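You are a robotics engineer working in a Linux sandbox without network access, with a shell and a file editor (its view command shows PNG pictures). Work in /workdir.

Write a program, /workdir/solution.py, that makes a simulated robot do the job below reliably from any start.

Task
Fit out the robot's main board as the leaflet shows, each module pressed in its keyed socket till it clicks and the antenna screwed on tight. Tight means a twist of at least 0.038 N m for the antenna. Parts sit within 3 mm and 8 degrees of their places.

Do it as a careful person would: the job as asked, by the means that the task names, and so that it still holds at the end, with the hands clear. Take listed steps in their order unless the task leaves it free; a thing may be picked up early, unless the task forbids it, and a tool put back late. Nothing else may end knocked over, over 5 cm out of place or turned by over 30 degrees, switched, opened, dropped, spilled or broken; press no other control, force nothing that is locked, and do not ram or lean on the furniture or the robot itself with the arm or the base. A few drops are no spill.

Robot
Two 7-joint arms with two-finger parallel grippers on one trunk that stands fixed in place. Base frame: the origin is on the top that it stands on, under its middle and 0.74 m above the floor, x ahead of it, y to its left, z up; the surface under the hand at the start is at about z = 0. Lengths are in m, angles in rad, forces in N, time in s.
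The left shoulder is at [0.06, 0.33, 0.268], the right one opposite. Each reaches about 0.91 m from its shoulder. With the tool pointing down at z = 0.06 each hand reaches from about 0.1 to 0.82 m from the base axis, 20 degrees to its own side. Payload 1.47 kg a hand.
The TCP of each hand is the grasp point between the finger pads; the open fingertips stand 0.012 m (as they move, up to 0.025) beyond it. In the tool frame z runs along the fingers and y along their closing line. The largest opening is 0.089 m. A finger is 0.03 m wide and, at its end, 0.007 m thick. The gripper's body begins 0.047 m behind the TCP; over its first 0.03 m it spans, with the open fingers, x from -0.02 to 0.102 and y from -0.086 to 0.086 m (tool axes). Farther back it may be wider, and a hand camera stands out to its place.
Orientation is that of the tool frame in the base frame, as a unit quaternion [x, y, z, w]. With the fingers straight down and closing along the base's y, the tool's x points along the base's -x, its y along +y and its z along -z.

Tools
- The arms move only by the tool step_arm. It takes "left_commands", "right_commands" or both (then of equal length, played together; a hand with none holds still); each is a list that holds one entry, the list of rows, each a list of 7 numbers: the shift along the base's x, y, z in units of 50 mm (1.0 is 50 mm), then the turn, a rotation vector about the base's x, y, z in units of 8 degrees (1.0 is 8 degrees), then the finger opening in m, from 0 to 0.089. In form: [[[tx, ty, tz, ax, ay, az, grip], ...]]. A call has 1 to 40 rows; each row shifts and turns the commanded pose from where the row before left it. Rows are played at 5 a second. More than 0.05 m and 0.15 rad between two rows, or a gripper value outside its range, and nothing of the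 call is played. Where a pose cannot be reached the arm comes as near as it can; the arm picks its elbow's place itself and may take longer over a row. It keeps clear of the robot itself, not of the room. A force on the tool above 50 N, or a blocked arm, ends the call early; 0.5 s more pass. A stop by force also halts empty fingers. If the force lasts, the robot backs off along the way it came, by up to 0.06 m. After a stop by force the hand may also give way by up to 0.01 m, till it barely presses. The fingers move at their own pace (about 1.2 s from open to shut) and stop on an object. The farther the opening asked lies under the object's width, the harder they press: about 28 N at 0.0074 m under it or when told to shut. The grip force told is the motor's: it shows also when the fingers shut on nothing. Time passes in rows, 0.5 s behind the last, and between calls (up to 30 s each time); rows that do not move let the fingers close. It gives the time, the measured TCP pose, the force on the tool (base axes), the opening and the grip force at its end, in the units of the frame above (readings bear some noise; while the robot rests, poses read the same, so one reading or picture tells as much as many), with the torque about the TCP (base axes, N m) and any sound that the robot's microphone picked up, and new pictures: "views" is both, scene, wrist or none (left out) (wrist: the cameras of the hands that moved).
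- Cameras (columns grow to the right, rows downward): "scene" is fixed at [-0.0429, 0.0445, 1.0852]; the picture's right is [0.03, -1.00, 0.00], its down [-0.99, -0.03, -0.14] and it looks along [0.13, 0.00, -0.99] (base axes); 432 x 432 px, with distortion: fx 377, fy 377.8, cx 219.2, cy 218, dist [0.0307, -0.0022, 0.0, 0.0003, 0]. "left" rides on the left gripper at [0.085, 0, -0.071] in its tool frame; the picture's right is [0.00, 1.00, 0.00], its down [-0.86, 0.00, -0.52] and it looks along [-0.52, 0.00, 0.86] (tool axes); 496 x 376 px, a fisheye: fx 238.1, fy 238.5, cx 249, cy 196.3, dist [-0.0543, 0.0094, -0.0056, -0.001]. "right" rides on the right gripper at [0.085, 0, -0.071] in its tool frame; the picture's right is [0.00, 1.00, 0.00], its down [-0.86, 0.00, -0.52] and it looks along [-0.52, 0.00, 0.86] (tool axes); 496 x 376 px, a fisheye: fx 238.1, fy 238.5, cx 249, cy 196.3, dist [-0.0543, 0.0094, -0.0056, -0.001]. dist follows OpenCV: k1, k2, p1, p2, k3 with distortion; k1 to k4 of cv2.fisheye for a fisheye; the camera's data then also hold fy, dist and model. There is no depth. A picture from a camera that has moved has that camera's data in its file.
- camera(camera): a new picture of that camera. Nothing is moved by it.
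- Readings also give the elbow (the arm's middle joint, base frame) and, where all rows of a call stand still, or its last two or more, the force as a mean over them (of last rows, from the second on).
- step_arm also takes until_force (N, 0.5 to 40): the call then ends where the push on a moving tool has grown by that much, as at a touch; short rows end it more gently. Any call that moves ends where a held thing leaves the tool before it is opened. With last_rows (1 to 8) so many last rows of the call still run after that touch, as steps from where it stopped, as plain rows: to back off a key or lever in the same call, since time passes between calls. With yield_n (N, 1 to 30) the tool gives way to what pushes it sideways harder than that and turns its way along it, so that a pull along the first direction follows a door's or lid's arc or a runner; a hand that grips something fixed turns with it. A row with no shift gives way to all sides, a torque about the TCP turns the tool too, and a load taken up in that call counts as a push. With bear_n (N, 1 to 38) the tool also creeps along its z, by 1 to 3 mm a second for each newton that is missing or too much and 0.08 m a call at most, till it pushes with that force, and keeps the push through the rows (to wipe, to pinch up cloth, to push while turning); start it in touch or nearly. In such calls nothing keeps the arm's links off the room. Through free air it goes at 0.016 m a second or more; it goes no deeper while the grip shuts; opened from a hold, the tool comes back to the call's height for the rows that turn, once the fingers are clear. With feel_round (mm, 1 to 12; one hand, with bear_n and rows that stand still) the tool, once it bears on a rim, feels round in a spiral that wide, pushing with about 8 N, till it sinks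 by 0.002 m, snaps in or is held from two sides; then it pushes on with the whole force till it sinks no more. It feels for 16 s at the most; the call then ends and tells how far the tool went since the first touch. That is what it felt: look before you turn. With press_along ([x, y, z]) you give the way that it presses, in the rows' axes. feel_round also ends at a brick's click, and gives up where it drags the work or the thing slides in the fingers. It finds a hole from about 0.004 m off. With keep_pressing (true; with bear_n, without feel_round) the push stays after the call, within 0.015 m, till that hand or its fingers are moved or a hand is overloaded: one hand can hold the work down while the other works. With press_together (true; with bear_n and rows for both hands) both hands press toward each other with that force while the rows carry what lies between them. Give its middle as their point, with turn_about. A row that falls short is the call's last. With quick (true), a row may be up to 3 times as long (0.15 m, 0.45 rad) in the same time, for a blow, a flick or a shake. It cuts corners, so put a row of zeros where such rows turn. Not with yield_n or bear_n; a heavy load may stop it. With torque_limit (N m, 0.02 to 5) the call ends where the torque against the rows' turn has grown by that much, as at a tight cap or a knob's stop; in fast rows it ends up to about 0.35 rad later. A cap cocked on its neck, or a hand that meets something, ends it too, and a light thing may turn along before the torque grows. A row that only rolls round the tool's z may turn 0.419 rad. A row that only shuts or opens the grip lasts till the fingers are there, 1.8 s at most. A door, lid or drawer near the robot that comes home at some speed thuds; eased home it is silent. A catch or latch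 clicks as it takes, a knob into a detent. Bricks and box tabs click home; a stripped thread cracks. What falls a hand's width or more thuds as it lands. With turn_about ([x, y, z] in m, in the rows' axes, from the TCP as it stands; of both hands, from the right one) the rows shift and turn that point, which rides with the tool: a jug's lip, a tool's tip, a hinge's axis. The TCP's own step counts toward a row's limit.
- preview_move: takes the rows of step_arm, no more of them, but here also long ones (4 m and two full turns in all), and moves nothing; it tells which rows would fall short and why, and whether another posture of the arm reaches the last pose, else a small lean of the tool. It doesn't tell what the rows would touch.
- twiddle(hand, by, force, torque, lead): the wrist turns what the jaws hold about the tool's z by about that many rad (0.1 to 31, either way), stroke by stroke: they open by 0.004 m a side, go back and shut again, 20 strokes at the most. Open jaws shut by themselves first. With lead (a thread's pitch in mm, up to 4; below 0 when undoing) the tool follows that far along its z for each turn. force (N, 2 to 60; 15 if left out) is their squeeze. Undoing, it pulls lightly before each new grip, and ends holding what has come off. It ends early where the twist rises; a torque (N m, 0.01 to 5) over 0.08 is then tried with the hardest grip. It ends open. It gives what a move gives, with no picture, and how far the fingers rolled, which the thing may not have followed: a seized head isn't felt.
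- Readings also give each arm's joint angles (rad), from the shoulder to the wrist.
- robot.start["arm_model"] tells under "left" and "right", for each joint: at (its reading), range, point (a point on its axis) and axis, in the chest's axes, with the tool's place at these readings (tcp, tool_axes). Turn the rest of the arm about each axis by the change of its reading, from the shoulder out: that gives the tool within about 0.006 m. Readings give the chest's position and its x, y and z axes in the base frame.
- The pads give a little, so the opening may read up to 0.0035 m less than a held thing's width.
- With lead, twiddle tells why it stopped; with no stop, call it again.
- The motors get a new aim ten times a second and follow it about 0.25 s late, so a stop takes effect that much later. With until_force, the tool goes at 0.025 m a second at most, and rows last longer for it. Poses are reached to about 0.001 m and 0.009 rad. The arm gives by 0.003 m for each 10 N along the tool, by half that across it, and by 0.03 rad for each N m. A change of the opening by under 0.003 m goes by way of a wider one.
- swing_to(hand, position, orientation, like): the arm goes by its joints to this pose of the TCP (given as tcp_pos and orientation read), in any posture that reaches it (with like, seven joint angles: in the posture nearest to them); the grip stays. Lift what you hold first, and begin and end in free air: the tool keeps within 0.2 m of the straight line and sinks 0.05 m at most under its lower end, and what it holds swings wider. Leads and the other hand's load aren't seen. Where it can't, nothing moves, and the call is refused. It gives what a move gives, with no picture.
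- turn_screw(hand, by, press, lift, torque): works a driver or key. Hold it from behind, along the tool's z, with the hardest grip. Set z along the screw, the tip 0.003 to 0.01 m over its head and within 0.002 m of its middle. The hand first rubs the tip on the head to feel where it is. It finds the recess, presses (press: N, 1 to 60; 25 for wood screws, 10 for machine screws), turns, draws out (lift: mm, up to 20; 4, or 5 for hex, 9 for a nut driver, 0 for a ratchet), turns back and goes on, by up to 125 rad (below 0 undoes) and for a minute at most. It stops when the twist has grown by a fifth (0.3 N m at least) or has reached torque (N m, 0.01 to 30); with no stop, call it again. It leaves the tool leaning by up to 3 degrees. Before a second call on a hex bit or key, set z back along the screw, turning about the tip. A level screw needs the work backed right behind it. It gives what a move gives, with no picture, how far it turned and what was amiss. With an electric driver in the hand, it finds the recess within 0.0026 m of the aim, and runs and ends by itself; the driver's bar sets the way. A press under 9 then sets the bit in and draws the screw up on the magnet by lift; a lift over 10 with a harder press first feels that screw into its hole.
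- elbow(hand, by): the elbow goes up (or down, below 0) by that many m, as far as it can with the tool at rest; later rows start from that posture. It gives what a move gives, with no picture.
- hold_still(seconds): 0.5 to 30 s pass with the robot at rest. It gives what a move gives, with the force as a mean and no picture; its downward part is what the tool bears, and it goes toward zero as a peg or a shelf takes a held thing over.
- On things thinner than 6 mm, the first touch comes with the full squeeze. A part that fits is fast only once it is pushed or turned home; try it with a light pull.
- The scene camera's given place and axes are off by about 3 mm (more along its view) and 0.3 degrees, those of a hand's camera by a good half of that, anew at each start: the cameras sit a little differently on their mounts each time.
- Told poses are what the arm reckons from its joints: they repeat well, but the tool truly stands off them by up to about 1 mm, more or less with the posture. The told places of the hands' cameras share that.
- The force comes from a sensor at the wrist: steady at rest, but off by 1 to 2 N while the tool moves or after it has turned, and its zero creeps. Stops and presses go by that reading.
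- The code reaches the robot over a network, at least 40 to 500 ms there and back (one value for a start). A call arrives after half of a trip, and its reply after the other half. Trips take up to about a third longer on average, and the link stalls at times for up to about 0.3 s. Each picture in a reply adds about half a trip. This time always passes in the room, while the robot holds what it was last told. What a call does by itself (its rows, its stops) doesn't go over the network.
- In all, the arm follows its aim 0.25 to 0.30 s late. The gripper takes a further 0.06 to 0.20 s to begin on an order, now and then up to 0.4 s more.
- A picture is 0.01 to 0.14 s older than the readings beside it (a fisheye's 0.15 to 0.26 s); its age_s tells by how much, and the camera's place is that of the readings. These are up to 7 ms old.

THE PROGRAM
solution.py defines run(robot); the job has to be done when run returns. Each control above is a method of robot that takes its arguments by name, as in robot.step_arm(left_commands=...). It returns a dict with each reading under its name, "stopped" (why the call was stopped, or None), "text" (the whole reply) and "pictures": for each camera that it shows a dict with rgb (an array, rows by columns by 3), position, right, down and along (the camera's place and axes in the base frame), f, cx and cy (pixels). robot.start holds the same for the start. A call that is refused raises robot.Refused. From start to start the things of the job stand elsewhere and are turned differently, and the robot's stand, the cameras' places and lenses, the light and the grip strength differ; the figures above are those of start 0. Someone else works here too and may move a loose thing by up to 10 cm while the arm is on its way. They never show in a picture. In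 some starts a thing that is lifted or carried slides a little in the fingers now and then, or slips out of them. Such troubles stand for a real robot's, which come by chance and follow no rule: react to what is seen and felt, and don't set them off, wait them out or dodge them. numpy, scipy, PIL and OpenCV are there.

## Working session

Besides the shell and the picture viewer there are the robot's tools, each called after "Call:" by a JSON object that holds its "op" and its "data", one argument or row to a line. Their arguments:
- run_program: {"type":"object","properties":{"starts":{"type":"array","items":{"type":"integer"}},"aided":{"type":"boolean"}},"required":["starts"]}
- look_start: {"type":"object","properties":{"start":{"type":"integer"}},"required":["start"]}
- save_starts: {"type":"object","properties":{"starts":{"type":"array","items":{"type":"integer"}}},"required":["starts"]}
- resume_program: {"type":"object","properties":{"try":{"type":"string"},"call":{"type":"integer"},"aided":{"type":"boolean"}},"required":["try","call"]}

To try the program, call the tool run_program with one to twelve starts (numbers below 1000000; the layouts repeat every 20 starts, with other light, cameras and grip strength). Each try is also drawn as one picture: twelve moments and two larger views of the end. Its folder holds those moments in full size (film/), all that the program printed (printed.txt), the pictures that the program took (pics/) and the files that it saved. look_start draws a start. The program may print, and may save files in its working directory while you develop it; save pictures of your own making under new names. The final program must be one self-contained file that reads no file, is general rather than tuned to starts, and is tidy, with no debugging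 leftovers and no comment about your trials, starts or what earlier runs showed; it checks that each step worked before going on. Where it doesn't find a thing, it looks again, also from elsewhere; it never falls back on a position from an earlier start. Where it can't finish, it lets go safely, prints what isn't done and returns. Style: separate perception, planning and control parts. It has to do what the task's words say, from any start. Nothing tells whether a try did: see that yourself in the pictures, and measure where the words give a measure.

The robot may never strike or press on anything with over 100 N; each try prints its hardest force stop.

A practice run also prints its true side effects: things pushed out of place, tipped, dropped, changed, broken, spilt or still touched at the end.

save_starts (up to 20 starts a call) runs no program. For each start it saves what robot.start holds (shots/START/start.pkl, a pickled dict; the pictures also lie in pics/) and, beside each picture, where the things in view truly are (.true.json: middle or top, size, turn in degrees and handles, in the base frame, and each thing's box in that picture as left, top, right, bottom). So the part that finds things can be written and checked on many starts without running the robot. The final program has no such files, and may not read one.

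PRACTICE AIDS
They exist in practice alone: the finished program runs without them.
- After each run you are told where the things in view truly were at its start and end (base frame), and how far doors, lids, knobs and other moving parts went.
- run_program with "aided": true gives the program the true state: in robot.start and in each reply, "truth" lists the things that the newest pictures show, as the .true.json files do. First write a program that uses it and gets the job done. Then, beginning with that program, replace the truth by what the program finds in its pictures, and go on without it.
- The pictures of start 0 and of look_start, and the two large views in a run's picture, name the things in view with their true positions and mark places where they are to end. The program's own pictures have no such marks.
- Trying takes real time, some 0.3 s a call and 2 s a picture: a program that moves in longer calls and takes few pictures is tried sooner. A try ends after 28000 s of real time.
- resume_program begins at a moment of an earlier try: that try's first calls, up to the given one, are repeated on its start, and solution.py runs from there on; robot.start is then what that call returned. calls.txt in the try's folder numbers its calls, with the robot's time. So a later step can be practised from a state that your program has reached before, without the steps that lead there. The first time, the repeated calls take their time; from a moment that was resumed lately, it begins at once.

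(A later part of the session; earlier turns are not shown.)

```bash
cd /workdir && for s in 1 2 4; do echo == $s; grep -v '   \. ' runs/030_start$s/trace.txt | tail -n 130 | head -n 70 | cut -c1-200; done | head -150; ls runs/030_start1/ck* | tail -20; cat t8.py
```

```text
== 1
 217  599.0 go left [0.2373 0.7107 0.33  ] legs None twist 0.02
 217  599.0 go right [ 0.5569 -0.2294  0.08  ] legs None twist 0.03
 217  599.0 SETBACK there is no way to take hold of the capacitor
 217  599.0 ROUND capacitor real 782 cpu 168
 219  624.8 go left [ 0.4847 -0.1734  0.0679] legs [2] twist 0.02
 221  630.6 go left [ 0.4777 -0.2308  0.0623] legs [1 18 2] twist 0.17
 221  630.6 examine capacitor q 4.5 lead 3579 [False False] at 0.557 -0.229 0.023 tilt 0 TRUE-EST(0.1 0.3 -0.5 tilt 0 yaw -0.7)
 221  630.6 ROUND capacitor real 805 cpu 169
 221  630.6 PICK capacitor right moves 1 axis 0 tilt 0 opening 0.0366 tcp [ 0.5569 -0.2293  0.05  ]
 221  630.6 go left [0.2373 0.7107 0.33  ] legs None twist 0.17
 221  630.6 go right [ 0.5569 -0.2293  0.0795] legs None twist 0.03
 221  630.6 PICK capacitor right moves 1 axis 0 tilt 0 opening 0.0366 tcp [ 0.5569 -0.2293  0.05  ]
 221  630.6 go left [0.2373 0.7107 0.33  ] legs None twist 0.17
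 221  630.6 go right [ 0.5569 -0.2293  0.0795] legs None twist 0.03
 221  630.6 PICK capacitor right moves 1 axis 0 tilt 0 opening 0.0366 tcp [ 0.5569 -0.2293  0.0538]
 221  630.6 go left [0.2373 0.7107 0.33  ] legs None twist 0.17
 221  630.6 go right [ 0.5569 -0.2293  0.0795] legs None twist 0.03
 221  630.6 PICK capacitor right moves 1 axis 0 tilt 0 opening 0.0366 tcp [ 0.5569 -0.2293  0.0538]
 221  630.6 go left [0.2373 0.7107 0.33  ] legs None twist 0.17
 221  630.6 go right [ 0.5569 -0.2293  0.0795] legs None twist 0.03
 221  630.6 PICK capacitor right moves 1 axis 0 tilt 0 opening 0.0366 tcp [ 0.5569 -0.2293  0.05  ]
 221  630.6 go left [0.2373 0.7107 0.33  ] legs None twist 0.17
 221  630.6 go right [ 0.5569 -0.2293  0.0795] legs None twist 0.03
 221  630.6 PICK capacitor right moves 1 axis 0 tilt 0 opening 0.0366 tcp [ 0.5569 -0.2293  0.05  ]
 221  630.6 go left [0.2373 0.7107 0.33  ] legs None twist 0.17
 221  630.6 go right [ 0.5569 -0.2293  0.0795] legs None twist 0.03
 221  630.6 PICK capacitor right moves 1 axis 0 tilt 0 opening 0.0366 tcp [ 0.5569 -0.2293  0.05  ]
 221  630.6 go left [0.2373 0.7107 0.33  ] legs None twist 0.17
 221  630.6 go right [ 0.5569 -0.2293  0.0795] legs None twist 0.03
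 221  630.6 PICK capacitor right moves 1 axis 0 tilt 0 opening 0.0366 tcp [ 0.5569 -0.2293  0.0538]
 221  630.6 go left [0.2373 0.7107 0.33  ] legs None twist 0.17
 221  630.6 go right [ 0.5569 -0.2293  0.0795] legs None twist 0.03
 221  630.6 SETBACK there is no way to take hold of the capacitor
 221  630.6 ROUND capacitor real 823 cpu 187
 223  653.6 go left [ 0.4723 -0.1948  0.0674] legs [2 10 1] twist 0.14
 225  656.4 go left [ 0.4724 -0.2187  0.0455] legs [8] twist 0.06
 225  656.4 examine capacitor q 4.8 lead 1242 [False False] at 0.557 -0.229 0.024 tilt 0 TRUE-EST(0.1 0.3 -1.0 tilt 0 yaw -1.1)
 225  656.4       bare antenna share 0.15 of 170, gain 1.4
 225  656.4 ROUND capacitor real 843 cpu 188
 225  656.4 PICK capacitor right moves 1 axis 0 tilt 0 opening 0.0366 tcp [ 0.5569 -0.2293  0.0506]
 225  656.4 go left [0.2373 0.7107 0.33  ] legs None twist 0.06
 225  656.4 go right [ 0.5569 -0.2293  0.0801] legs None twist 0.03
 225  656.4 PICK capacitor right moves 1 axis 0 tilt 0 opening 0.0366 tcp [ 0.5569 -0.2293  0.0506]
 225  656.4 go left [0.2373 0.7107 0.33  ] legs None twist 0.06
 225  656.4 go right [ 0.5569 -0.2293  0.0801] legs None twist 0.03
 225  656.4 PICK capacitor right moves 1 axis 0 tilt 0 opening 0.0366 tcp [ 0.5569 -0.2293  0.0543]
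 225  656.4 go left [0.2373 0.7107 0.33  ] legs None twist 0.06
 225  656.4 go right [ 0.5569 -0.2293  0.0801] legs None twist 0.03
 225  656.4 PICK capacitor right moves 1 axis 0 tilt 0 opening 0.0366 tcp [ 0.5569 -0.2293  0.0543]
 225  656.4 go left [0.2373 0.7107 0.33  ] legs None twist 0.06
 225  656.4 go right [ 0.5569 -0.2293  0.0801] legs None twist 0.03
 225  656.4 PICK capacitor right moves 1 axis 0 tilt 0 opening 0.0366 tcp [ 0.5569 -0.2293  0.0506]
 225  656.4 go left [0.2373 0.7107 0.33  ] legs None twist 0.06
 225  656.4 go right [ 0.5569 -0.2293  0.0801] legs None twist 0.03
 225  656.4 PICK capacitor right moves 1 axis 0 tilt 0 opening 0.0366 tcp [ 0.5576 -0.2312  0.0493]
 225  656.4 go left [0.2373 0.7107 0.33  ] legs None twist 0.06
 225  656.4 go right [ 0.5576 -0.2312  0.0801] legs None twist 0.03
 225  656.4 PICK capacitor right moves 1 axis 0 tilt 0 opening 0.0366 tcp [ 0.558  -0.231   0.0493]
 225  656.4 go left [0.2373 0.7107 0.33  ] legs None twist 0.06
 225  656.4 go right [ 0.558  -0.231   0.0801] legs None twist 0.03
 225  656.4 PICK capacitor right moves 1 axis 0 tilt 0 opening 0.0366 tcp [ 0.5569 -0.2293  0.0543]
 225  656.4 go left [0.2373 0.7107 0.33  ] legs None twist 0.06
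 225  656.4 go right [ 0.5569 -0.2293  0.0801] legs None twist 0.03
 225  656.4 SETBACK there is no way to take hold of the capacitor
 225  656.4 ROUND capacitor real 862 cpu 207
 227  677.2 go left [ 0.4847 -0.1733  0.0679] legs [2] twist 0.02
 229  683.0 go left [ 0.4777 -0.2307  0.0623] legs [1 18 2] twist 0.13
 229  683.0 examine capacitor q 4.5 lead 3637 [False False] at 0.557 -0.229 0.023 tilt 0 TRUE-EST(0.3 0.2 -0.3 tilt 0 yaw -0.4)
 229  683.0 ROUND capacitor real 881 cpu 208
 229  683.0 PICK capacitor right moves 1 axis 0 tilt 0 opening 0.0366 tcp [ 0.5567 -0.2292  0.0499]
== 2
 389  949.5 PICK capacitor right moves 2 axis 0 tilt 35 opening 0.0366 tcp [ 0.022  -0.2411  0.0468]
 391  949.5 go right [ 0.022  -0.2411  0.0834] legs None twist 0.14
 391  949.5 PICK capacitor right moves 2 axis 0 tilt 35 opening 0.0366 tcp [ 0.0239 -0.2401  0.0468]
 393  949.5 go right [ 0.0239 -0.2401  0.0834] legs None twist 0.14
 393  949.5 PICK capacitor right moves 2 axis 0 tilt 35 opening 0.0366 tcp [ 0.0261 -0.2397  0.0468]
 395  949.5 go right [ 0.0261 -0.2397  0.0834] legs None twist 0.14
 395  949.5 PICK capacitor right moves 2 axis 0 tilt 35 opening 0.0366 tcp [ 0.0283 -0.2398  0.0468]
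 397  949.5 go right [ 0.0283 -0.2398  0.0834] legs None twist 0.14
 397  949.5 PICK capacitor right moves 3 axis 0 tilt 45 opening 0.0366 tcp [ 0.0092 -0.2395  0.0416]
 399  949.5 go right [ 0.0092 -0.2395  0.0826] legs None twist 0.14
 399  949.5 PICK capacitor right moves 3 axis 0 tilt 45 opening 0.0366 tcp [ 0.0353 -0.2307  0.0416]
 401  949.5 go right [ 0.0353 -0.2307  0.0826] legs None twist 0.14
 401  949.5 PICK capacitor right moves 3 axis 0 tilt 50 opening 0.0366 tcp [ 0.0081 -0.2389  0.0399]
 403  949.5 go right [ 0.0081 -0.2389  0.0818] legs None twist 0.14
 403  949.5 SETBACK there is no way to take hold of the capacitor
 403  949.5 ROUND capacitor real 1177 cpu 229
 405  967.7 go right [-0.0796 -0.2033  0.068 ] legs [6] twist 0.11
 407  970.5 go right [ 0.0223 -0.1437  0.0561] legs [6] twist 0.13
 407  970.5 examine capacitor q 3.6 lead 1104 [False False] at 0.027 -0.248 0.024 tilt 0 TRUE-EST(-0.9 -0.1 -0.6 tilt 0 yaw 1.0)
 407  970.5 ROUND capacitor real 1184 cpu 230
 407  970.5 PICK capacitor right moves 2 axis 0 tilt 35 opening 0.0366 tcp [ 0.0285 -0.2395  0.0472]
 409  970.5 go right [ 0.0285 -0.2395  0.0837] legs None twist 0.13
 409  970.5 PICK capacitor right moves 2 axis 0 tilt 35 opening 0.0366 tcp [ 0.0263 -0.2394  0.0472]
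 411  970.5 go right [ 0.0263 -0.2394  0.0837] legs None twist 0.13
 411  970.5 PICK capacitor right moves 2 axis 0 tilt 35 opening 0.0366 tcp [ 0.0205 -0.2423  0.0472]
 413  970.5 go right [ 0.0205 -0.2423  0.0837] legs None twist 0.13
 413  970.5 PICK capacitor right moves 2 axis 0 tilt 35 opening 0.0366 tcp [ 0.0241 -0.2398  0.0472]
 415  970.5 go right [ 0.0241 -0.2398  0.0837] legs None twist 0.13
 415  970.5 PICK capacitor right moves 2 axis 0 tilt 35 opening 0.0366 tcp [ 0.0221 -0.2408  0.0472]
 417  970.5 go right [ 0.0221 -0.2408  0.0837] legs None twist 0.13
 417  970.5 PICK capacitor right moves 3 axis 0 tilt 45 opening 0.0366 tcp [ 0.0354 -0.2303  0.0419]
 419  970.5 go right [ 0.0354 -0.2303  0.0829] legs None twist 0.13
 419  970.5 PICK capacitor right moves 3 axis 0 tilt 45 opening 0.0366 tcp [ 0.0093 -0.2393  0.0419]
 421  970.5 go right [ 0.0093 -0.2393  0.0829] legs None twist 0.13
 421  970.5 PICK capacitor right moves 3 axis 0 tilt 50 opening 0.0366 tcp [ 0.036  -0.2292  0.0403]
 423  970.5 go right [ 0.036  -0.2292  0.0822] legs None twist 0.13
 423  970.5 SETBACK there is no way to take hold of the capacitor
 423  970.5 ROUND capacitor real 1215 cpu 242
 425  988.9 go right [-0.0794 -0.203   0.0684] legs [6] twist 0.13
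 427  991.8 go right [ 0.0226 -0.1434  0.0564] legs [6] twist 0.15
 427  991.8 examine capacitor q 3.5 lead 1072 [False False] at 0.027 -0.248 0.023 tilt 0 TRUE-EST(-0.7 -0.1 -0.4 tilt 0 yaw 1.1)
 427  991.8 ROUND capacitor real 1223 cpu 243
 427  991.8 PICK capacitor right moves 2 axis 0 tilt 35 opening 0.0366 tcp [ 0.0203 -0.2423  0.047 ]
 429  991.8 go right [ 0.0203 -0.2423  0.0835] legs None twist 0.15
 429  991.8 PICK capacitor right moves 2 axis 0 tilt 35 opening 0.0366 tcp [ 0.022  -0.2409  0.047 ]
 431  991.8 go right [ 0.022  -0.2409  0.0835] legs None twist 0.15
 431  991.8 PICK capacitor right moves 2 axis 0 tilt 35 opening 0.0366 tcp [ 0.0284 -0.2396  0.047 ]
 433  991.8 go right [ 0.0284 -0.2396  0.0835] legs None twist 0.15
 433  991.8 PICK capacitor right moves 2 axis 0 tilt 35 opening 0.0366 tcp [ 0.024  -0.2399  0.047 ]
 435  991.8 go right [ 0.024  -0.2399  0.0835] legs None twist 0.15
 435  991.8 PICK capacitor right moves 2 axis 0 tilt 35 opening 0.0366 tcp [ 0.0261 -0.2394  0.047 ]
 437  991.8 go right [ 0.0261 -0.2394  0.0835] legs None twist 0.15
 437  991.8 PICK capacitor right moves 3 axis 0 tilt 45 opening 0.0366 tcp [ 0.0092 -0.2393  0.0418]
 439  991.8 go right [ 0.0092 -0.2393  0.0827] legs None twist 0.15
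 439  991.8 PICK capacitor right moves 3 axis 0 tilt 45 opening 0.0366 tcp [ 0.0353 -0.2304  0.0418]
 441  991.8 go right [ 0.0353 -0.2304  0.0827] legs None twist 0.15
 441  991.8 PICK capacitor right moves 3 axis 0 tilt 50 opening 0.0366 tcp [ 0.0081 -0.2388  0.0401]
 443  991.8 go right [ 0.0081 -0.2388  0.082 ] legs None twist 0.15
 443  991.8 SETBACK there is no way to take hold of the capacitor
 443  991.8 ROUND capacitor real 1253 cpu 254
 445 1009.5 go right [-0.0795 -0.2031  0.0682] legs [6] twist 0.10
 447 1012.4 go right [ 0.0224 -0.1435  0.0562] legs [6] twist 0.12
 447 1012.4 examine capacitor q 3.5 lead 1013 [False False] at 0.027 -0.248 0.023 tilt 0 TRUE-EST(-0.8 0.2 -0.2 tilt 0 yaw 0.9)
 447 1012.4 ROUND capacitor real 1261 cpu 256
 447 1012.4 PICK capacitor right moves 2 axis 0 tilt 35 opening 0.0366 tcp [ 0.0204 -0.2426  0.0469]
 449 1012.4 go right [ 0.0204 -0.2426  0.0834] legs None twist 0.12
 449 1012.4 PICK capacitor right moves 2 axis 0 tilt 35 opening 0.0366 tcp [ 0.0221 -0.2411  0.0469]
 451 1012.4 go right [ 0.0221 -0.2411  0.0834] legs None twist 0.12
 451 1012.4 PICK capacitor right moves 2 axis 0 tilt 35 opening 0.0366 tcp [ 0.0241 -0.2401  0.0469]
 453 1012.4 go right [ 0.0241 -0.2401  0.0834] legs None twist 0.12
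== 4
 225  562.1 bench (mm 1.1 2.6 -0.4 deg -0.0 -0.0 -0.0)
 227  573.2 pressed [ 0.2205 -0.1096  3.1662] False F [-3.08, -0.53, 8.4] T [-0.03, -0.01, -0.01]
 227  573.2 pressed [ 0.2205 -0.1096  3.1662] False F [-3.08, -0.53, 8.4] T [-0.03, -0.01, -0.01]
 228  574.8 held firm 4241 slid 4279 swung 4292 area 2216 (mm -0.0 0.1 -0.0 deg 0.0 0.0 -0.0) (mm -0.1 0.2 -2.1 deg 0.0 0.0 -0.0) (mm -2.5 0.1 -1.7 deg 0.0 -27.2 -0.0)
 228  574.8 sight_held driver card q 1.8 at 0.305 -0.186 0.081 tilt 2 TRUE-EST(0.7 -1.2 0.5 tilt 2 yaw -0.3)
 228  574.8 bench (mm 1.1 2.5 -0.3 deg -0.0 -0.0 -0.0)
 230  587.6 pressed [ 0.387  -0.8728 -1.0009] True F [-0.65, -0.89, 7.86] T [0.0, 0.04, -0.01]
runs/030_start1/ck_0137.pkl
runs/030_start1/ck_0139.pkl
runs/030_start1/ck_0144.pkl
runs/030_start1/ck_0148.pkl
runs/030_start1/ck_0153.pkl
runs/030_start1/ck_0158.pkl
runs/030_start1/ck_0162.pkl
runs/030_start1/ck_0167.pkl
runs/030_start1/ck_0173.pkl
runs/030_start1/ck_0189.pkl
runs/030_start1/ck_0200.pkl
runs/030_start1/ck_0204.pkl
runs/030_start1/ck_0208.pkl
runs/030_start1/ck_0209.pkl
runs/030_start1/ck_0213.pkl
runs/030_start1/ck_0217.pkl
runs/030_start1/ck_0221.pkl
runs/030_start1/ck_0225.pkl
runs/030_start1/ck_0229.pkl
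runs/030_start1/ck_0233.pkl
from ds import *
from core import *
import time,sys
np.set_printoptions(precision=3,suppress=True,linewidth=220)
import os
def world_for(ri):
    fn=f'w{ri}.pkl'; D=load(RUNS[ri]); W=world_of(D)
    if not os.path.exists(fn):
        calibrated(D); vs=[l['view'] for l in D['log'] if l['tag'] in('rise','high','survey')]
        W.bench=find_bench(W,vs[:5]); W.leaflet=find_leaflet(W,vs[:5]); W.table=find_table(W,vs)
        W.parts.append(Part(ANTENNA,W.bench@Pose(p=ANTENNA_PIN))); find_parts(W,vs)
        if W.missing(): find_parts(W,vs)
        F=[f for f in pickle.load(open('f1.pkl','rb'))+pickle.load(open('f2.pkl','rb')) if f['run']==ri and f['ok']]
        for p in W.parts:
            for f in F:
                if f['name']==p.kind.name and norm(p.middle-f['truth']['centre'])<0.01: p.pose=settled(W,p.kind,Pose(f['R'],f['p']),[p])
        pickle.dump((W.bench,W.leaflet,W.table,[(p.kind.name,p.pose) for p in W.parts]),open(fn,'wb'))
    W.bench,W.leaflet,W.table,ps=pickle.load(open(fn,'rb')); K={k.name:k for k in STEPS}
    W.parts=[Part(K[n],p,doubt=0.0005) for n,p in ps]; W.bench=Pose.flat(*W.bench.p[:2],W.bench.yaw)
    return W
if __name__=='__main__':
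  for ri in map(int,sys.argv[1:]):
    W=world_for(ri); print(RUNS[ri],W.bench.p)
    for k in STEPS:
        for p in W.loose(k):
            while p.seat is None:
                t=time.time(); P=Planner(W,p); pick=next(P.plans(range(1,5)),None)
                if not pick: print('  NOPLAN',k.name,p.middle,'t %.1f'%(time.time()-t)); W.parts.remove(p); break
                drop=next(P.drops(pick.arm,pick.grasp,pick.moves)); a=pick.access
                if pick.moves>1 or time.time()-t>1 or tilt_of(a.tool)>.1: print('  %-9s %s tilt %3.0f: %s moves %d axis %d tilts %.0f/%.0f gap %.1f/%.1f play %.1f -> %s tilt %.0f t %.1f'%(k.name[:9],p.middle,angle_between(p.pose.R[:,2],Z)/DEG,'LR'[W.arms.index(pick.arm)],pick.moves,pick.grasp.grip.axis,tilt_of(a.tool)/DEG,tilt_of(drop.access.tool)/DEG,*[hand_body(x.opening).clearance(P.obstacles[pick.arm],x.tool)/MM for x in (a,drop.access)],(a.opening-pick.grasp.grip.width)/2/MM,drop.pose.p,angle_between(drop.pose.R[:,2],Z)/DEG,time.time()-t))
                p.pose,p.seat=drop.pose,drop.seat
```

```bash
cd /workdir && cat src/70_arm.py src/75_rig.py src/78_scout.py
```

```text
# ======================================================================================
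# Control: one arm
# ======================================================================================

class Setback(Exception):
    """A step did not work as planned; whoever asked for it may try another way."""


class GiveUp(Exception):
    """The job cannot be finished."""


@dataclass
class Hold:
    """A part in the fingers. A `doubtful` one is to be put down and looked at anew."""
    part: Part
    grasp: Grasp
    doubtful: bool = False


def rows_along(start, poses, opening):
    return [[*((b.p - a.p) / 0.05), *(rotation_vector(b.R @ a.R.T) / (8 * DEG)), opening]
            for a, b in zip([start] + poses, poses)]


class Arm:
    """One arm: its state as last read, and its plain moves."""

    def __init__(self, robot, name):
        start = robot.start
        self.robot, self.name = robot, name
        self.kinematics = Kinematics(start['arm_model'][name],
                                     Pose(np.array(start['chest axes']).T, start['chest position']))
        self.opening = WIDEST_OPENING
        self.biases, self.mount_errors = [], []
        self.held = self.view = None
        self.clicks = 0
        self.read(start)

    def read(self, reply):
        """Take in a reply. The camera's place is steadier than the TCP reading, so it leads."""
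        self.reply = reply
        self.clicks += 'snap' in reply['text']
        self.joints = np.array(reply[f'{self.name}_joint angles'])
        self.width = reply[f'{self.name}_gripper_width']
        self.tool = Pose.from_reading(reply[f'{self.name}_tcp_pos'], reply[f'{self.name}_orientation'])
        picture = reply.get('pictures', {}).get(self.name)
        if picture:
            if len(self.mount_errors) < 7 and self.width > WIDEST_OPENING - 2 * MM or not self.mount_errors:
                self.mount_errors.append(mount_error(View(picture, self.width)))
            self.view = View(picture, self.width, np.median(self.mount_errors, axis=0))
            self.biases.append(self.view.tool.p - self.tool.p)
            self.tool = self.view.tool
        else:
            self.tool = self.tool.shifted(np.mean(self.biases, axis=0))
        if self.held:
            self.held.part.pose = self.tool @ self.held.grasp.tool.inverse
        return reply

    @property
    def body(self):
        """The hand with what it holds, in the tool frame."""
        if self.held:
            return hand_body(self.width) + self.held.part.kind.body.placed(self.held.grasp.tool.inverse)
        return hand_body(self.opening)

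    @property
    def empty(self):
        """Whether the fingers have shut farther than the held part would let them."""
        return self.width < max(self.held.grasp.grip.width - 6 * MM, 2.5 * MM)

    @property
    def parked(self):
        return norm(self.tool.p - self.kinematics.parking_place) < 0.01

    @property
    def twist(self):
        """How far the joints have drifted from the plain, elbow-up posture."""
        posture = self.kinematics.posture(self.tool)
        return math.pi if posture is None else np.abs(self.joints - posture).max()

    def commands(self, rows):
        return {f'{self.name}_commands': [[[float(value) for value in row] for row in rows]]}

    def rest(self, count):
        return [[0] * 6 + [self.opening]] * count

    def step(self, rows, look=False, **options):
        reply = self.read(self.robot.step_arm(**self.commands(rows), views='wrist' if look else 'none', **options))
        self.check_hold()
        return reply

    def check_hold(self):
        if self.held and self.empty:
            raise Setback(f'the {self.held.part.kind.name} has slipped out of the fingers')

    def set_opening(self, opening):
        self.opening = opening
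        self.step(self.rest(2))

    def look(self):
        self.step(self.rest(1), look=True)
        return self.view

    def can_follow(self, poses):
        """Ask the robot whether it reaches every pose of a path, clear of its own body."""
        stride = max(2, math.ceil(len(poses) / 39))
        rows = rows_along(self.tool, poses[::-stride][::-1], self.opening)
        try:
            return 'fall short' not in self.robot.preview_move(**self.commands(rows))['text']
        except self.robot.Refused:
            return False

    def follow(self, legs, look=False):
        """Move along straight legs, resting at each corner; with `look`, end with a picture."""
        rows, here = self.rest(not self.held and abs(self.opening - self.width) > 4 * MM), self.tool
        for leg in legs:
            rows += rows_along(here, leg, self.opening) + self.rest(1)
            here = leg[-1]
        rows += self.rest(look or not rows)
        for first in range(0, len(rows), 40):
            reply = self.step(rows[first:first + 40], look and first + 40 >= len(rows))
            if reply['stopped'] or 'out of reach' in reply['text']:
                raise Setback(f"the {self.name} arm was stopped on its way ({reply['stopped'] or 'out of reach'})")

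    def slide(self, shift, look=False):
        """A short straight move at an easy pace."""
        self.follow([self.kinematics.line(self.tool, self.tool.shifted(shift), shift=0.012)], look)

    def creep(self, stages, force, look=False):
        """Go through (pose, step length) stages, but stop at a touch. Returns whether there was one."""
        poses = []
        for goal, shift in stages:
            poses += self.kinematics.line((poses or [self.tool])[-1], goal, shift=shift)
        rows = rows_along(self.tool, poses, self.opening) + self.rest(2 * look)
        return any(self.step(rows[first:first + 40], look and first + 40 >= len(rows), until_force=force)['stopped']
                   for first in range(0, len(rows), 40))

    def feel(self, force, spiral):
        """Bear down and feel round for a hole; once in it, press with that force."""
        if not self.step(self.rest(3), bear_n=force, press_along=[0, 0, -1], feel_round=spiral)['stopped']:
            self.relax()

    def push(self, force):
        """Push straight down up to that force."""
        if not self.creep([(self.tool.shifted(-Z * (4 + 0.6 * force) * MM), MM)], force):
            self.relax()

    def relax(self):
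        """Under a load the commanded pose lies beyond the true one; a stop by force brings it back."""
        self.creep([(self.tool.shifted(Z * 4 * MM), 0.5 * MM)], 2)

    def swing(self, goal, obstacles):
        """Go by the joints to the plain posture for a pose, if that way is clear. Returns whether it went."""
        posture, body = self.kinematics.posture(goal), self.body
        if posture is None or not all(
                body.clears(obstacles, self.kinematics.forward(joints)[0], TRAVEL_GAP - 3 * MM)
                and self.kinematics.forearm(joints).clears(obstacles, Pose(), 0.0)
                for joints in np.linspace(self.joints, posture, 25)):
            return False
        try:
            self.read(self.robot.swing_to(hand=self.name, position=(goal.p - np.mean(self.biases, axis=0)).tolist(),
                                          orientation=goal.quaternion.tolist(), like=posture.tolist()))
        except self.robot.Refused:
            return False
        self.check_hold()
        return True
# ======================================================================================
# Control: moving about
# ======================================================================================

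class Rig:
    """Both arms in the room. One works at a time, while the other waits aside."""

    def __init__(self, robot):
        self.arms = [Arm(robot, 'left'), Arm(robot, 'right')]
        self.world = World([arm.kinematics for arm in self.arms])

    def other(self, arm):
        return self.arms[arm is self.arms[0]]

    def arm_with(self, kinematics):
        return self.arms[self.world.arms.index(kinematics)]

    @property
    def at_hand(self):
        """The arm that is out at work, if there is one."""
        return next((arm for arm in self.arms if not arm.parked), None)

    def obstacles(self, arm):
        """What an arm has to keep clear of, with the other one as it stands."""
        other = self.other(arm)
        held = [arm.held.part] if arm.held else []
        return Obstacles(self.world.blocks(held) + other.kinematics.blocks(other.joints))

    def route(self, arm, goal, then=()):
        """A clear route to the goal from which the arm can also go on through the poses `then`, or None."""
        routes = plan_routes(arm.kinematics, arm.joints, arm.tool, goal, arm.body, self.obstacles(arm), then)
        for legs in itertools.islice(routes, 2):
            poses = [pose for leg in legs for pose in leg] + list(then)
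            if not poses or arm.can_follow(poses):
                return legs
        return None

    def untwist(self, arm):
        """The elbow drifts aside over many moves: bring it back up, where there is room for that."""
        for lift in (0.0, 0.07, 0.1):
            legs = self.route(arm, arm.tool.shifted(lift * Z))
            if legs:
                arm.follow(legs)
            upright = Pose(tool_rotation(yaw_and_lean(arm.tool.R)[0]), arm.tool.p)
            if any(arm.swing(goal, self.obstacles(arm)) for goal in (arm.tool, upright)):
                return
        parking = arm.kinematics.parking_pose(arm.tool)
        if not arm.swing(parking, self.obstacles(arm)):
            arm.read(arm.robot.elbow(hand=arm.name, by=0.3))

    def go(self, arm, goal, look=False, then=()):
        if arm.twist > 0.7 and norm(goal.p - arm.tool.p) > 0.03:
            self.untwist(arm)
        legs = self.route(arm, goal, then)
        if legs is None and arm.twist > 0.2:
            self.untwist(arm)
            legs = self.route(arm, goal, then)
        if legs is not None:
            arm.follow(legs, look)
        trace('go', arm.name, goal.p, 'legs', legs and [len(leg) for leg in legs], 'twist %.2f' % arm.twist) #DEV
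        return legs is not None

    def park(self, arm):
        """Send an arm aside. Returns whether it is there."""
        if not arm.parked:
            goal = arm.kinematics.parking_pose(arm.tool)
            if not self.go(arm, goal):
                arm.swing(goal, self.obstacles(arm))
        if arm.parked and arm.twist > 0.4:
            arm.swing(arm.tool, self.obstacles(arm))
        return arm.parked

    def travel(self, arm, goal, look=False, then=()):
        """Go to a tool pose by a clear route. Returns False if there is none."""
        self.park(self.other(arm))
        return self.go(arm, goal, look, then)

    def approach(self, arm, access):
        """Go to just outside of an access, and take a picture there. Returns False if there is no route."""
        if not arm.held:
            if not hand_body(access.opening).clears(self.obstacles(arm), arm.tool, 4 * MM):
                self.travel(arm, arm.tool.shifted(0.06 * Z))
            arm.opening = access.opening
        return self.travel(arm, access.outside, look=True, then=arm.kinematics.line(access.outside, access.tool))

    def rise(self):
        """Lift both hands above the leaflet, wherever it stands."""
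        for arm in self.arms:
            goal = arm.tool.shifted(Z * max(0.0, LEAFLET_HEIGHT + 0.05 - arm.tool.p[2]))
            arm.follow([arm.kinematics.line(arm.tool, goal)], look=True)

    def look_at(self, target, distance, earlier=(), part=None, arms=None):
        """Take a picture of a point, from another side than the earlier views. None if no arm can."""
        blocks = self.world.blocks([part]) if self.world.leaflet else self.world.robot_blocks()
        screens = Obstacles(itertools.compress(blocks, Obstacles(blocks).distances(target)[:, 0] > 0))
        options = []
        for arm in arms or self.arms:
            poses = plan_views(arm.kinematics, arm.tool, arm.body, target, distance,
                               [view.camera.p for view in earlier], self.world.obstacles(arm.kinematics), screens)
            options += [(cost + 1.5 * arm.parked, pose, arm) for cost, pose in itertools.islice(poses, 4)]
        for _, pose, arm in sorted(options, key=lambda option: option[0]):
            if self.travel(arm, pose, look=True):
                return arm.view
        return None
# ======================================================================================
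# Control: looking for things
# ======================================================================================

CLOSE, MIDDLING, WIDE, HIGH = 0.12, 0.18, 0.26, 0.42
GOOD_FIT, SURE_LEAD = 2.2, 350


class Scout:
    """Takes the pictures that the world is built from, and keeps it up to date."""

    def __init__(self, rig):
        self.rig, self.world = rig, rig.world
        self.trails = []

    def views_of_places(self, places, distance, earlier=()):
        views = [self.rig.look_at(np.asarray(place, float), distance, earlier) for place in places]
        return [view for view in views if view]

    def views_around(self, spot, distance, count):
        views = []
        for _ in range(count):
            views += self.views_of_places([spot], distance, views)
        return views

    def find_furniture(self):
        """Find the bench and the leaflet from high up."""
        world, (left, right) = self.world, self.rig.arms
        self.rig.rise()
        views = [left.view, right.view]
        for x in (0.35, 0.5, 0.2):
            views += filter(None, [self.rig.look_at(np.array([x, y, 0]), HIGH, arms=[arm])
                                   for y, arm in ((-0.2, right), (0.0, right), (0.2, left))])
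            world.bench = world.bench or find_bench(world, views)
            world.leaflet = world.leaflet or find_leaflet(world, views)
            if world.bench and world.leaflet:
                world.parts.append(Part(ANTENNA, world.bench @ Pose(p=ANTENNA_PIN)))
                return
        raise GiveUp('the main board and the leaflet were not found')

    def sweep(self, lengths, widths, distance):
        """Pictures along the bench, in its frame, beginning on the side of the arm that is out."""
        places = [self.world.bench(np.array([x, y, 0])) for i, x in enumerate(lengths) for y in widths[::(-1) ** i]]
        hand = (self.rig.at_hand or self.rig.arms[0]).tool.p
        return self.views_of_places(places[::1 if norm(places[0] - hand) < norm(places[-1] - hand) else -1], distance)

    def survey(self):
        """Look over the bench and all round it."""
        views = self.sweep((-0.34, -0.12, 0.12, 0.34), (-0.15, 0.15), WIDE)
        self.world.table = find_table(self.world, views)
        self.take_in(views)
        self.world.bench = track_bench(self.world, views_of(self.world.bench.p, views, 4), self.world.bench.p, 0.12)

    def take_in(self, views):
        """Find missing parts in the views, and look closer at what else stands out in them."""
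        leads = find_parts(self.world, views)
        if self.world.missing():
            leads = find_parts(self.world, views)
        for spot in leads[:5]:
            if self.world.missing() and Obstacles(self.world.part_blocks()).distances(spot).min() > 0.006:
                find_parts(self.world, self.views_around(spot, 0.15, 3))

    def search(self, thorough):
        """Look for missing parts: where they were last, then round the bench, then farther out."""
        while self.trails and self.world.missing():
            self.take_in(self.views_around(self.trails.pop(), MIDDLING + 0.03, 3))
        self.trails = []
        sweeps = [((-0.42, -0.22, 0.0, 0.22, 0.42), (-0.22, 0.0, 0.2), WIDE - 0.03),
                  ((-0.6, -0.45, -0.3, -0.15, 0.0, 0.15, 0.3, 0.45, 0.6), (-0.32, -0.12, 0.1, 0.3), MIDDLING)]
        for sweep in sweeps[:1 + thorough]:
            if self.world.missing():
                views = self.sweep(*sweep)
                self.world.table = find_table(self.world, views)
                self.take_in(views)

    def lose(self, part, last_seen=None):
        self.world.parts.remove(part)
        self.trails.append((part.middle if last_seen is None else last_seen) * (1, 1, 0) + 0.015 * Z)

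    def notice(self, view, but=None):
        """Mark the loose parts that a view shows to be gone from their places. Returns whether there are any."""
        for part in self.world.loose():
            if part is not but and part.false_alarms < 2 and norm(part.middle - view.camera.p) < 0.3:
                part.suspect |= shows_gone(self.world, part, view)
        return any(part.suspect for part in self.world.loose() if part is not but)

    def examine(self, part):
        """Look at a part from several sides till its pose is beyond doubt. If it is gone, it is given up as lost."""
        world, views, misses, before = self.world, [], 0, part.middle
        for _ in range(6):
            view = self.rig.look_at(part.middle, CLOSE, views, part)
            if view is None:
                break
            views.append(view)
            if len(views) < 2:
                continue
            fit, part.lead = fit_part(world, part.kind, part.middle, views[-3:], [part], part.pose)
            gone = [shows_gone(world, Part(part.kind, fit.pose), view, [part]) for view in views[-3:]]
            trace('examine', part.kind.name, 'q %.1f lead %.0f' % (fit.quality, part.lead), gone, compare(part.kind, fit.pose)) #DEV
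            snapshot('examine', world, part, views, fit) #DEV
            if fit.quality < GOOD_FIT or any(gone):
                misses, views = misses + 1, views[-1:]
                if misses == 2:
                    self.lose(part)
                    return False
                continue
            part.pose, part.views, part.doubt = fit.pose, views[-3:], 0.5 * MM
            if part.lead > SURE_LEAD or part.kind is ANTENNA:
                break
        part.false_alarms += part.suspect and norm(part.middle - before) < 3 * MM
        part.suspect = False
        for view in views[-2:]:
            self.notice(view, part)
        return True

    def sharpen_neighbours(self, part):
        """The close views of a part also tell better where its neighbours are."""
        for other in self.world.loose():
            if other.doubt > MM and not other.suspect and norm(other.middle - part.middle) < 0.09:
                views = views_of(other.middle, part.views, 3, self.world.things([other]))
                if len(views) > 1:
                    fit, _ = fit_part(self.world, other.kind, other.middle, views, [other], other.pose)
                    if fit.quality > GOOD_FIT + 0.5:
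                        other.pose, other.doubt = fit.pose, 0.8 * MM
```

```bash
cd /workdir && awk '$1>=250' runs/030_start4/trace.txt | head -n 110 | cut -c1-190; echo; awk '$1>=189 && $1<=204' runs/030_start1/trace.txt | grep -v PICK | cut -c1-170 | head -40
```

```text
     antenna at 0.302 -0.550 0.038 tilt 0 TRUE-EST(0.5 0.8 0.1 tilt 0 yaw 0.1) 
     driver card at 0.477 -0.069 0.021 tilt 0 TRUE-EST(0.2 1.2 0.2 tilt 0 yaw -0.5) 
     processor board at 0.311 -0.673 0.014 tilt 0 TRUE-EST(1.0 -0.4 -0.5 tilt 0 yaw 0.6) 
     fuse at 0.384 -0.133 0.004 tilt 86 TRUE-EST(0.3 1.3 -0.2 tilt 90 yaw 179.3) 
     driver card at 0.225 -0.042 0.022 tilt 0 TRUE-EST(1.2 1.8 -0.8 tilt 0 yaw -0.8) 
     driver card at 0.542 0.011 0.020 tilt 0 TRUE-EST(-0.6 2.5 0.9 tilt 0 yaw 0.8) 
     relay at 0.161 -0.241 0.015 tilt 0 TRUE-EST(0.8 1.8 -0.8 tilt 0 yaw 0.2) 
     radio module at 0.187 -0.360 0.014 tilt 0 TRUE-EST(0.4 1.8 -0.8 tilt 0 yaw 0.0) 
     driver card at 0.581 -0.477 0.029 tilt 132 TRUE-EST(-104.3 409.1 -8.0 tilt 0 yaw -122.8) 
     capacitor at 0.370 -0.370 0.024 tilt 0 TRUE-EST(-0.2 1.3 -1.0 tilt 0 yaw 0.5) 
     gyro module at 0.219 0.030 0.009 tilt 0 TRUE-EST(1.1 2.5 -1.1 tilt 0 yaw -0.8) 
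     fuse at 0.119 0.004 0.014 tilt 0 TRUE-EST(1.6 1.0 -0.0 tilt 0 yaw -1.0) 
     capacitor at 0.125 -0.583 0.023 tilt 0 TRUE-EST(-0.2 -1.1 0.0 tilt 0 yaw -1.1)
 251  646.4    . step_arm r 9  [463.3   7.2  58.9] w 0.0247 PIC 
 251  646.4 go right [0.4624 0.0092 0.0584] legs [7] twist 0.50
 251  646.4 examine driver card q 3.5 lead 2605 [False False] at 0.541 0.013 0.021 tilt 0 TRUE-EST(-0.2 0.3 0.3 tilt 0 yaw 0.5)
 251  646.4 PICK driver card right moves 1 axis 0 tilt 0 opening 0.0252 tcp [0.5414 0.0127 0.0436]
 253  651.1    . step_arm r 15  [541.   12.4  74.6] w 0.0247 PIC 
 253  651.1 go right [0.5414 0.0127 0.0745] legs [2 8 1] twist 0.67
 253  651.1 sight driver card False (mm 0.4 -0.5 -0.8 deg -0.0 0.0 -0.0) at 0.542 0.012 0.020 tilt 0 TRUE-EST(-0.7 0.8 1.1 tilt 0 yaw 0.5)
 254  654.4    . step_arm r 12 {'until_force': 7} [541.2  11.3  42.8] w 0.0247 PIC 
 254  654.4 sight driver card False (mm -0.6 0.0 -0.0 deg 0.0 0.0 0.1) at 0.541 0.012 0.020 tilt 0 TRUE-EST(-0.1 0.8 1.2 tilt 0 yaw 0.4)
 255  656.3    . step_arm r 2  [541.2  11.3  42.8] w 0.0108  
 256  657.9    . step_arm r 5  [541.7  11.2  73.6] w 0.0108 PIC 
 256  657.9 held firm 5997 slid 6005 swung 5907 area 2251 (mm 0.0 -0.0 0.1 deg 0.0 -0.0 -0.0) (mm 0.0 -0.0 0.1 deg 0.0 0.0 -0.0) (mm -0.7 -0.1 2.5 deg 0.0 -7.6 0.0)
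 256  657.9 sight_held driver card q 2.6 at 0.542 0.012 0.051 tilt 0 TRUE-EST(-0.5 0.8 1.3 tilt 0 yaw 0.3)
 256  657.9 ROUND driver card real 779 cpu 73
 256  657.9 DROP driver card seat 0 tilt 0 part tilt 0 [ 0.3544 -0.1876  0.0275]
 258  663.0    . step_arm r 21  [ 354.3 -188.6  102. ] w 0.0108 PIC 
 258  663.0 go right [ 0.3542 -0.1876  0.1021] legs [2 13 2] twist 0.70
 258  663.0 held firm -113 slid -118 swung -46 area 2250 (mm -0.0 0.1 0.1 deg 0.0 -0.0 -0.0) (mm -0.1 0.0 0.3 deg 0.0 -0.0 -0.0) (mm -0.9 0.1 1.2 deg 0.0 -10.2 -0.0)
 258  663.0 sight_held driver card q -0.0 at 0.355 -0.188 0.079 tilt 0 TRUE-EST(0.4 -0.2 1.2 tilt 0 yaw 0.1)
 258  663.0 bench (mm 0.8 2.5 -0.1 deg -0.0 0.0 -0.0)
 259  667.0    . step_arm r 23 {'until_force': 3} [ 354.6 -186.1   76.5] w 0.0108  [stopped in row 15 (right hand): force]
 260  674.8    . step_arm r 3 {'bear_n': 20, 'feel_round': 3} [ 354.  -188.3   73.3] w 0.0108  [the right tool went since the first touch: [-0.0011, -0.0023, -0.001] stopped in row 3 (right 
 260  674.8 pressed [ 0.2833 -0.0368  2.0877] False F [-1.69, -0.54, 8.05] T [0.02, -0.01, 0.02]
 261  677.0    . step_arm r 16 {'until_force': 20} [ 354.  -188.3   73.3] w 0.0108  [stopped in row 8 (right hand): force]
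 261  677.0 pressed [ 0.2835 -0.1245  2.0858] False F [-0.7, -0.5, 1.2] T [0.02, 0.04, 0.02]
 262  682.4    . step_arm r 24 {'until_force': 32} [ 357.1 -187.5   60.5] w 0.0108  [heard: snap]
 263  684.5    . step_arm r 8 {'until_force': 2} [ 357.1 -187.6   60.5] w 0.0108  
 264  686.4    . step_arm r 2  [ 357.  -187.5   60.6] w 0.0247  
 265  688.0    . step_arm r 5  [ 354.1 -188.1   84.2] w 0.0247 PIC 
 265  688.0 sits driver card q -0.4 area 1871 (mm -0.0 -0.9 -1.5 deg 2.2 -2.4 0.3) at 0.355 -0.186 0.047 tilt 3 TRUE-EST(-0.1 -1.2 0.2 tilt 2 yaw -0.2)
 265  688.0 ROUND driver card real 816 cpu 74
 267  692.2    . step_arm r 15  [ 507.9 -436.    77.4] w 0.0247 PIC 
 267  692.2 go right [ 0.508  -0.4347  0.078 ] legs [2 7 2] twist 0.31
 269  694.0    . step_arm r 5  [ 511.3 -516.6   67.5] w 0.0247 PIC 
 269  694.0 go right [ 0.512  -0.5155  0.0673] legs [3] twist 0.29
 269  694.0 examine driver card q 3.2 lead 18 [False False] at 0.584 -0.465 0.022 tilt 80 TRUE-EST(-229.1 152.0 26.0 tilt 2 yaw 37.4)
 271  698.0    . step_arm r 12  [ 570.5 -549.2   72.5] w 0.0247 PIC 
 271  698.0 go right [ 0.5693 -0.5491  0.0721] legs [10] twist 0.34
 271  698.0 examine driver card q 3.4 lead 881 [False False False] at 0.594 -0.463 0.026 tilt 127 TRUE-EST(-238.7 149.6 21.7 tilt 2 yaw 53.5)
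 271  698.0 SETBACK there is no way to take hold of the driver card
 271  698.0 ROUND driver card real 831 cpu 78
 273  702.6    . step_arm r 5  [ 551.2 -559.1   58.5] w 0.0247 PIC 
 273  702.6 go right [ 0.5513 -0.5584  0.0582] legs [3] twist 0.47
 275  706.5    . step_arm r 16  [ 532.2 -548.4   57.5] w 0.0247 PIC 
 275  706.5 go right [ 0.532  -0.5473  0.0582] legs [2 8 2] twist 0.65
 275  706.5 examine driver card q 3.2 lead 626 [False False] at 0.592 -0.464 0.022 tilt 106 TRUE-EST(-237.5 150.7 26.5 tilt 2 yaw 123.9)
 275  706.5       bare antenna share 0.16 of 240, gain 1.7
 275  706.5 ROUND driver card real 841 cpu 79
 275  706.5 PICK driver card right moves 2 axis 1 tilt 57 opening 0.045 tcp [ 0.5841 -0.4895  0.0401]
 277  715.5    . step_arm r 36  [ 571.7 -491.7   59.1] w 0.0449 PIC 
 277  715.5 go right [ 0.5714 -0.4916  0.0591] legs [2 27 2] twist 0.49
 277  715.5 sight driver card False (mm 0.2 -0.6 -0.5 deg -0.0 -0.0 0.0) at 0.593 -0.464 0.021 tilt 106 TRUE-EST(-237.7 151.3 27.0 tilt 2 yaw 123.9)
 278  718.4    . step_arm r 10 {'until_force': 7} [ 583.8 -491.2   39.6] w 0.0449 PIC 
 278  718.4       bare driver card share 0.32 of 3098, gain -0.9
 278  718.4 sight driver card True (mm 0.6 -0.5 0.4 deg 0.0 0.0 -0.1) at 0.593 -0.465 0.021 tilt 106 TRUE-EST(-238.3 151.8 26.6 tilt 2 yaw 124.0)
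 279  719.9    . step_arm r 3  [ 571.2 -493.2   58.4] w 0.0449  
 279  719.9 SETBACK the driver card is not as it was seen before
 279  719.9 ROUND driver card real 853 cpu 79
 281  724.7    . step_arm r 20  [ 502.  -452.3   65.7] w 0.0449 PIC 
 281  724.7 go right [ 0.5022 -0.4519  0.0649] legs [2 12 2] twist 0.41
 283  728.7    . step_arm r 16  [ 578.  -549.4   70.6] w 0.0449 PIC 
 283  728.7 go right [ 0.5779 -0.5484  0.071 ] legs [1 10 1] twist 0.43
 283  728.7 examine driver card q 3.5 lead 1347 [False False] at 0.626 -0.454 0.015 tilt 123 TRUE-EST(-270.7 141.1 32.7 tilt 2 yaw -173.6)
 283  728.7       bare antenna share 0.75 of 3, gain -2.9
 283  728.7 ROUND driver card real 862 cpu 80
 283  728.7 SETBACK there is no way to take hold of the driver card
 283  728.7 ROUND driver card real 865 cpu 82
 285  732.5    . step_arm r 5  [ 583.1 -550.8   48.1] w 0.0449 PIC 
 285  732.5 go right [ 0.5832 -0.5499  0.0472] legs [3] twist 0.55
 287  736.5    . step_arm r 16  [ 513.7 -488.1   77.7] w 0.0449 PIC 
 287  736.5 go right [ 0.5138 -0.4872  0.0781] legs [4 4 4] twist 0.70
 287  736.5 examine driver card q 3.4 lead 1363 [False False] at 0.635 -0.464 0.023 tilt 115 TRUE-EST(-280.4 151.0 25.3 tilt 2 yaw 43.6)
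 287  736.5 ROUND driver card real 874 cpu 83
 287  736.5 SETBACK there is no way to take hold of the driver card
 287  736.5 ROUND driver card real 878 cpu 85
 288  741.5    . swing_to r   [ 513.6 -488.    77.4] w 0.0449  
 290  745.4    . step_arm r 16  [ 593.1 -560.6   55.3] w 0.0449 PIC 
 290  745.4 go right [ 0.5929 -0.5598  0.0546] legs [4 4 4] twist 0.06
 292  751.0    . step_arm r 24  [ 602.3 -542.4   44.6] w 0.0449 PIC 
 292  751.0 go right [ 0.6023 -0.5425  0.0448] legs [4 12 4] twist 0.14
 292  751.0 examine driver card q 3.1 lead 1493 [False False] at 0.647 -0.460 0.026 tilt 121 TRUE-EST(-291.6 146.9 21.9 tilt 2 yaw 109.3)
 292  751.0 ROUND driver card real 890 cpu 86
 292  751.0 PICK driver card right moves 3 axis 1 tilt 39 opening 0.054 tcp [ 0.6373 -0.4775  0.0418]
 294  762.9    . step_arm r 39  [ 619.4 -483.9   71.6] w 0.0547 PIC 
 294  762.9 go right [ 0.6192 -0.4791  0.0681] legs [2 30 2] twist 0.04
 294  762.9 sight driver card False (mm -0.1 -0.7 -0.0 deg -0.0 -0.0 -0.0) at 0.646 -0.461 0.026 tilt 121 TRUE-EST(-291.5 147.6 21.9 tilt 2 yaw 109.3)
 295  765.0    . step_arm r 13 {'until_force': 7} [ 623.7 -479.4   55.1] w 0.0552 PIC [stopped in row 7 (right hand): force]
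 296  766.5    . step_arm r 9 {'until_force': 7} [ 627.8 -477.8   53.1] w 0.0617 PIC [stopped in row 4 (right hand): force]
 297  768.1    . step_arm r 5  [ 611.2 -478.9   80.6] w 0.0545  
 297  768.1 SETBACK the fingers met something on their way to the driver card
 297  768.1 ROUND driver card real 906 cpu 88
 297  768.1 PICK driver card right moves 3 axis 1 tilt 39 opening 0.049 tcp [ 0.6372 -0.4782  0.0418]
 299  770.1    . step_arm r 3  [ 611.6 -478.8  140.3] w 0.0545  
 299  770.1 go right [ 0.6113 -0.4781  0.1406] legs [2] twist 0.00
 301  772.0    . step_arm r 5  [ 619.  -483.6   71.7] w 0.0499 PIC 
 301  772.0 go right [ 0.6191 -0.4798  0.0681] legs [2] twist 0.04
 301  772.0 sight driver card False (mm 0.3 -0.2 -0.0 deg -0.0 0.0 -0.1) at 0.647 -0.461 0.026 tilt 121 TRUE-EST(-291.8 147.8 21.9 tilt 2 yaw 109.5)

 189  472.8    . step_arm l 5  [ 134.4 -166.5   77.6] w 0.0227 PIC 
 189  472.8 held firm 15021 slid 15033 swung 15022 area 3352 (mm 0.0 0.1 0.0 deg -0.2 0.0 -0.0) (mm 0.0 0.1 0.1 deg -0.2 0.0 0.0) (mm 0.0 0.1 0.1 deg -0.2 -0.0 0.0)
 189  472.8 sight_held capacitor q 4.4 at 0.134 -0.166 0.052 tilt 0 TRUE-EST(0.4 0.3 -0.2 tilt 0 yaw 0.4)
 189  472.8 ROUND capacitor real 579 cpu 69
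 189  472.8 DROP capacitor seat 0 tilt 0 part tilt 0 [ 0.393  -0.0267  0.0275]
 191  474.5    . step_arm l 3  [ 134.3 -166.1  148.1] w 0.0227  
 193  476.8    . step_arm l 7  [ 134.2 -166.2  248.2] w 0.0227  
 194  477.7    . elbow l  {'by': 0.3} [ 134.5 -166.   248. ] w 0.0227  [left hand out of reach, approached as far as the arm can: row 1]
 196  482.2    . step_arm l 19  [393.5 -27.1 105.2] w 0.0227 PIC 
 196  482.2 go left [ 0.3931 -0.0265  0.1066] legs [12 4] twist 0.68
 196  482.2 held firm 15073 slid 15068 swung 15052 area 3343 (mm 0.3 -0.0 0.5 deg -0.0 -0.1 0.1) (mm -0.1 -0.0 1.0 deg -0.0 -0.0 -0.0) (mm -0.1 -0.0 0.9 deg 0.0 -0.3 -0.1
 196  482.2 sight_held capacitor q 4.4 at 0.392 -0.027 0.079 tilt 1 TRUE-EST(0.8 -0.0 -0.2 tilt 0 yaw -1.8)
 196  482.2 bench (mm -0.3 0.4 -0.1 deg -0.0 0.0 0.0)
 197  486.4    . step_arm l 22 {'until_force': 3} [394.8 -25.9  80.7] w 0.0227  [stopped in row 16 (left hand): force]
 198  489.2    . step_arm l 3 {'bear_n': 20, 'feel_round': 3} [394.5 -25.6  76.1] w 0.0227  [the left tool went since the first touch: [-0.0002, 0.0005, -0.0045] heard: s
 198  489.2 pressed [-0.5768  0.5875 -0.4332] True F [-1.55, 2.06, 9.51] T [-0.03, 0.01, 0.02]
 199  490.6    . step_arm l 2  [394.5 -25.7  76. ] w 0.0364  
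 200  492.2    . step_arm l 5  [394.5 -25.6 105.9] w 0.0364 PIC 
 200  492.2 sits capacitor q 4.4 area 2243 (mm 1.3 0.8 -0.7 deg 0.1 -0.5 -0.1) at 0.394 -0.026 0.050 tilt 0 TRUE-EST(0.4 -0.3 0.5 tilt 0 yaw -1.9)
 200  492.2 ROUND capacitor real 606 cpu 70
 202  497.1    . step_arm l 18  [ 485.6 -173.2   66.6] w 0.0364 PIC 
 202  497.1 go left [ 0.4851 -0.1732  0.0667] legs [1 12 1] twist 0.29
 204  502.9    . step_arm l 25  [ 478.3 -231.1   60.4] w 0.0364 PIC 
 204  502.9 go left [ 0.4781 -0.2306  0.0611] legs [1 18 2] twist 0.09
 204  502.9 examine capacitor q 4.5 lead 3676 [False False] at 0.557 -0.229 0.023 tilt 0 TRUE-EST(0.1 0.4 -0.3 tilt 0 yaw -0.7)
 204  502.9 go left [0.2373 0.7107 0.33  ] legs None twist 0.09
 204  502.9 go right [ 0.5569 -0.2294  0.0793] legs None twist 0.03
 204  502.9 go left [0.2373 0.7107 0.33  ] legs None twist 0.09
 204  502.9 go right [ 0.5569 -0.2294  0.0793] legs None twist 0.03
 204  502.9 go left [0.2373 0.7107 0.33  ] legs None twist 0.09
 204  502.9 go right [ 0.5569 -0.2294  0.0793] legs None twist 0.03
 204  502.9 go left [0.2373 0.7107 0.33  ] legs None twist 0.09
 204  502.9 go right [ 0.5569 -0.2294  0.0793] legs None twist 0.03
 204  502.9 go left [0.2373 0.7107 0.33  ] legs None twist 0.09
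 204  502.9 go right [ 0.5569 -0.2294  0.0793] legs None twist 0.03
 204  502.9 go left [0.2373 0.7107 0.33  ] legs None twist 0.09
 204  502.9 go right [ 0.5569 -0.2294  0.0793] legs None twist 0.03
 204  502.9 go left [0.2373 0.7107 0.33  ] legs None twist 0.09
 204  502.9 go right [ 0.5569 -0.2294  0.0793] legs None twist 0.03
 204  502.9 go left [0.2373 0.7107 0.33  ] legs None twist 0.09
```

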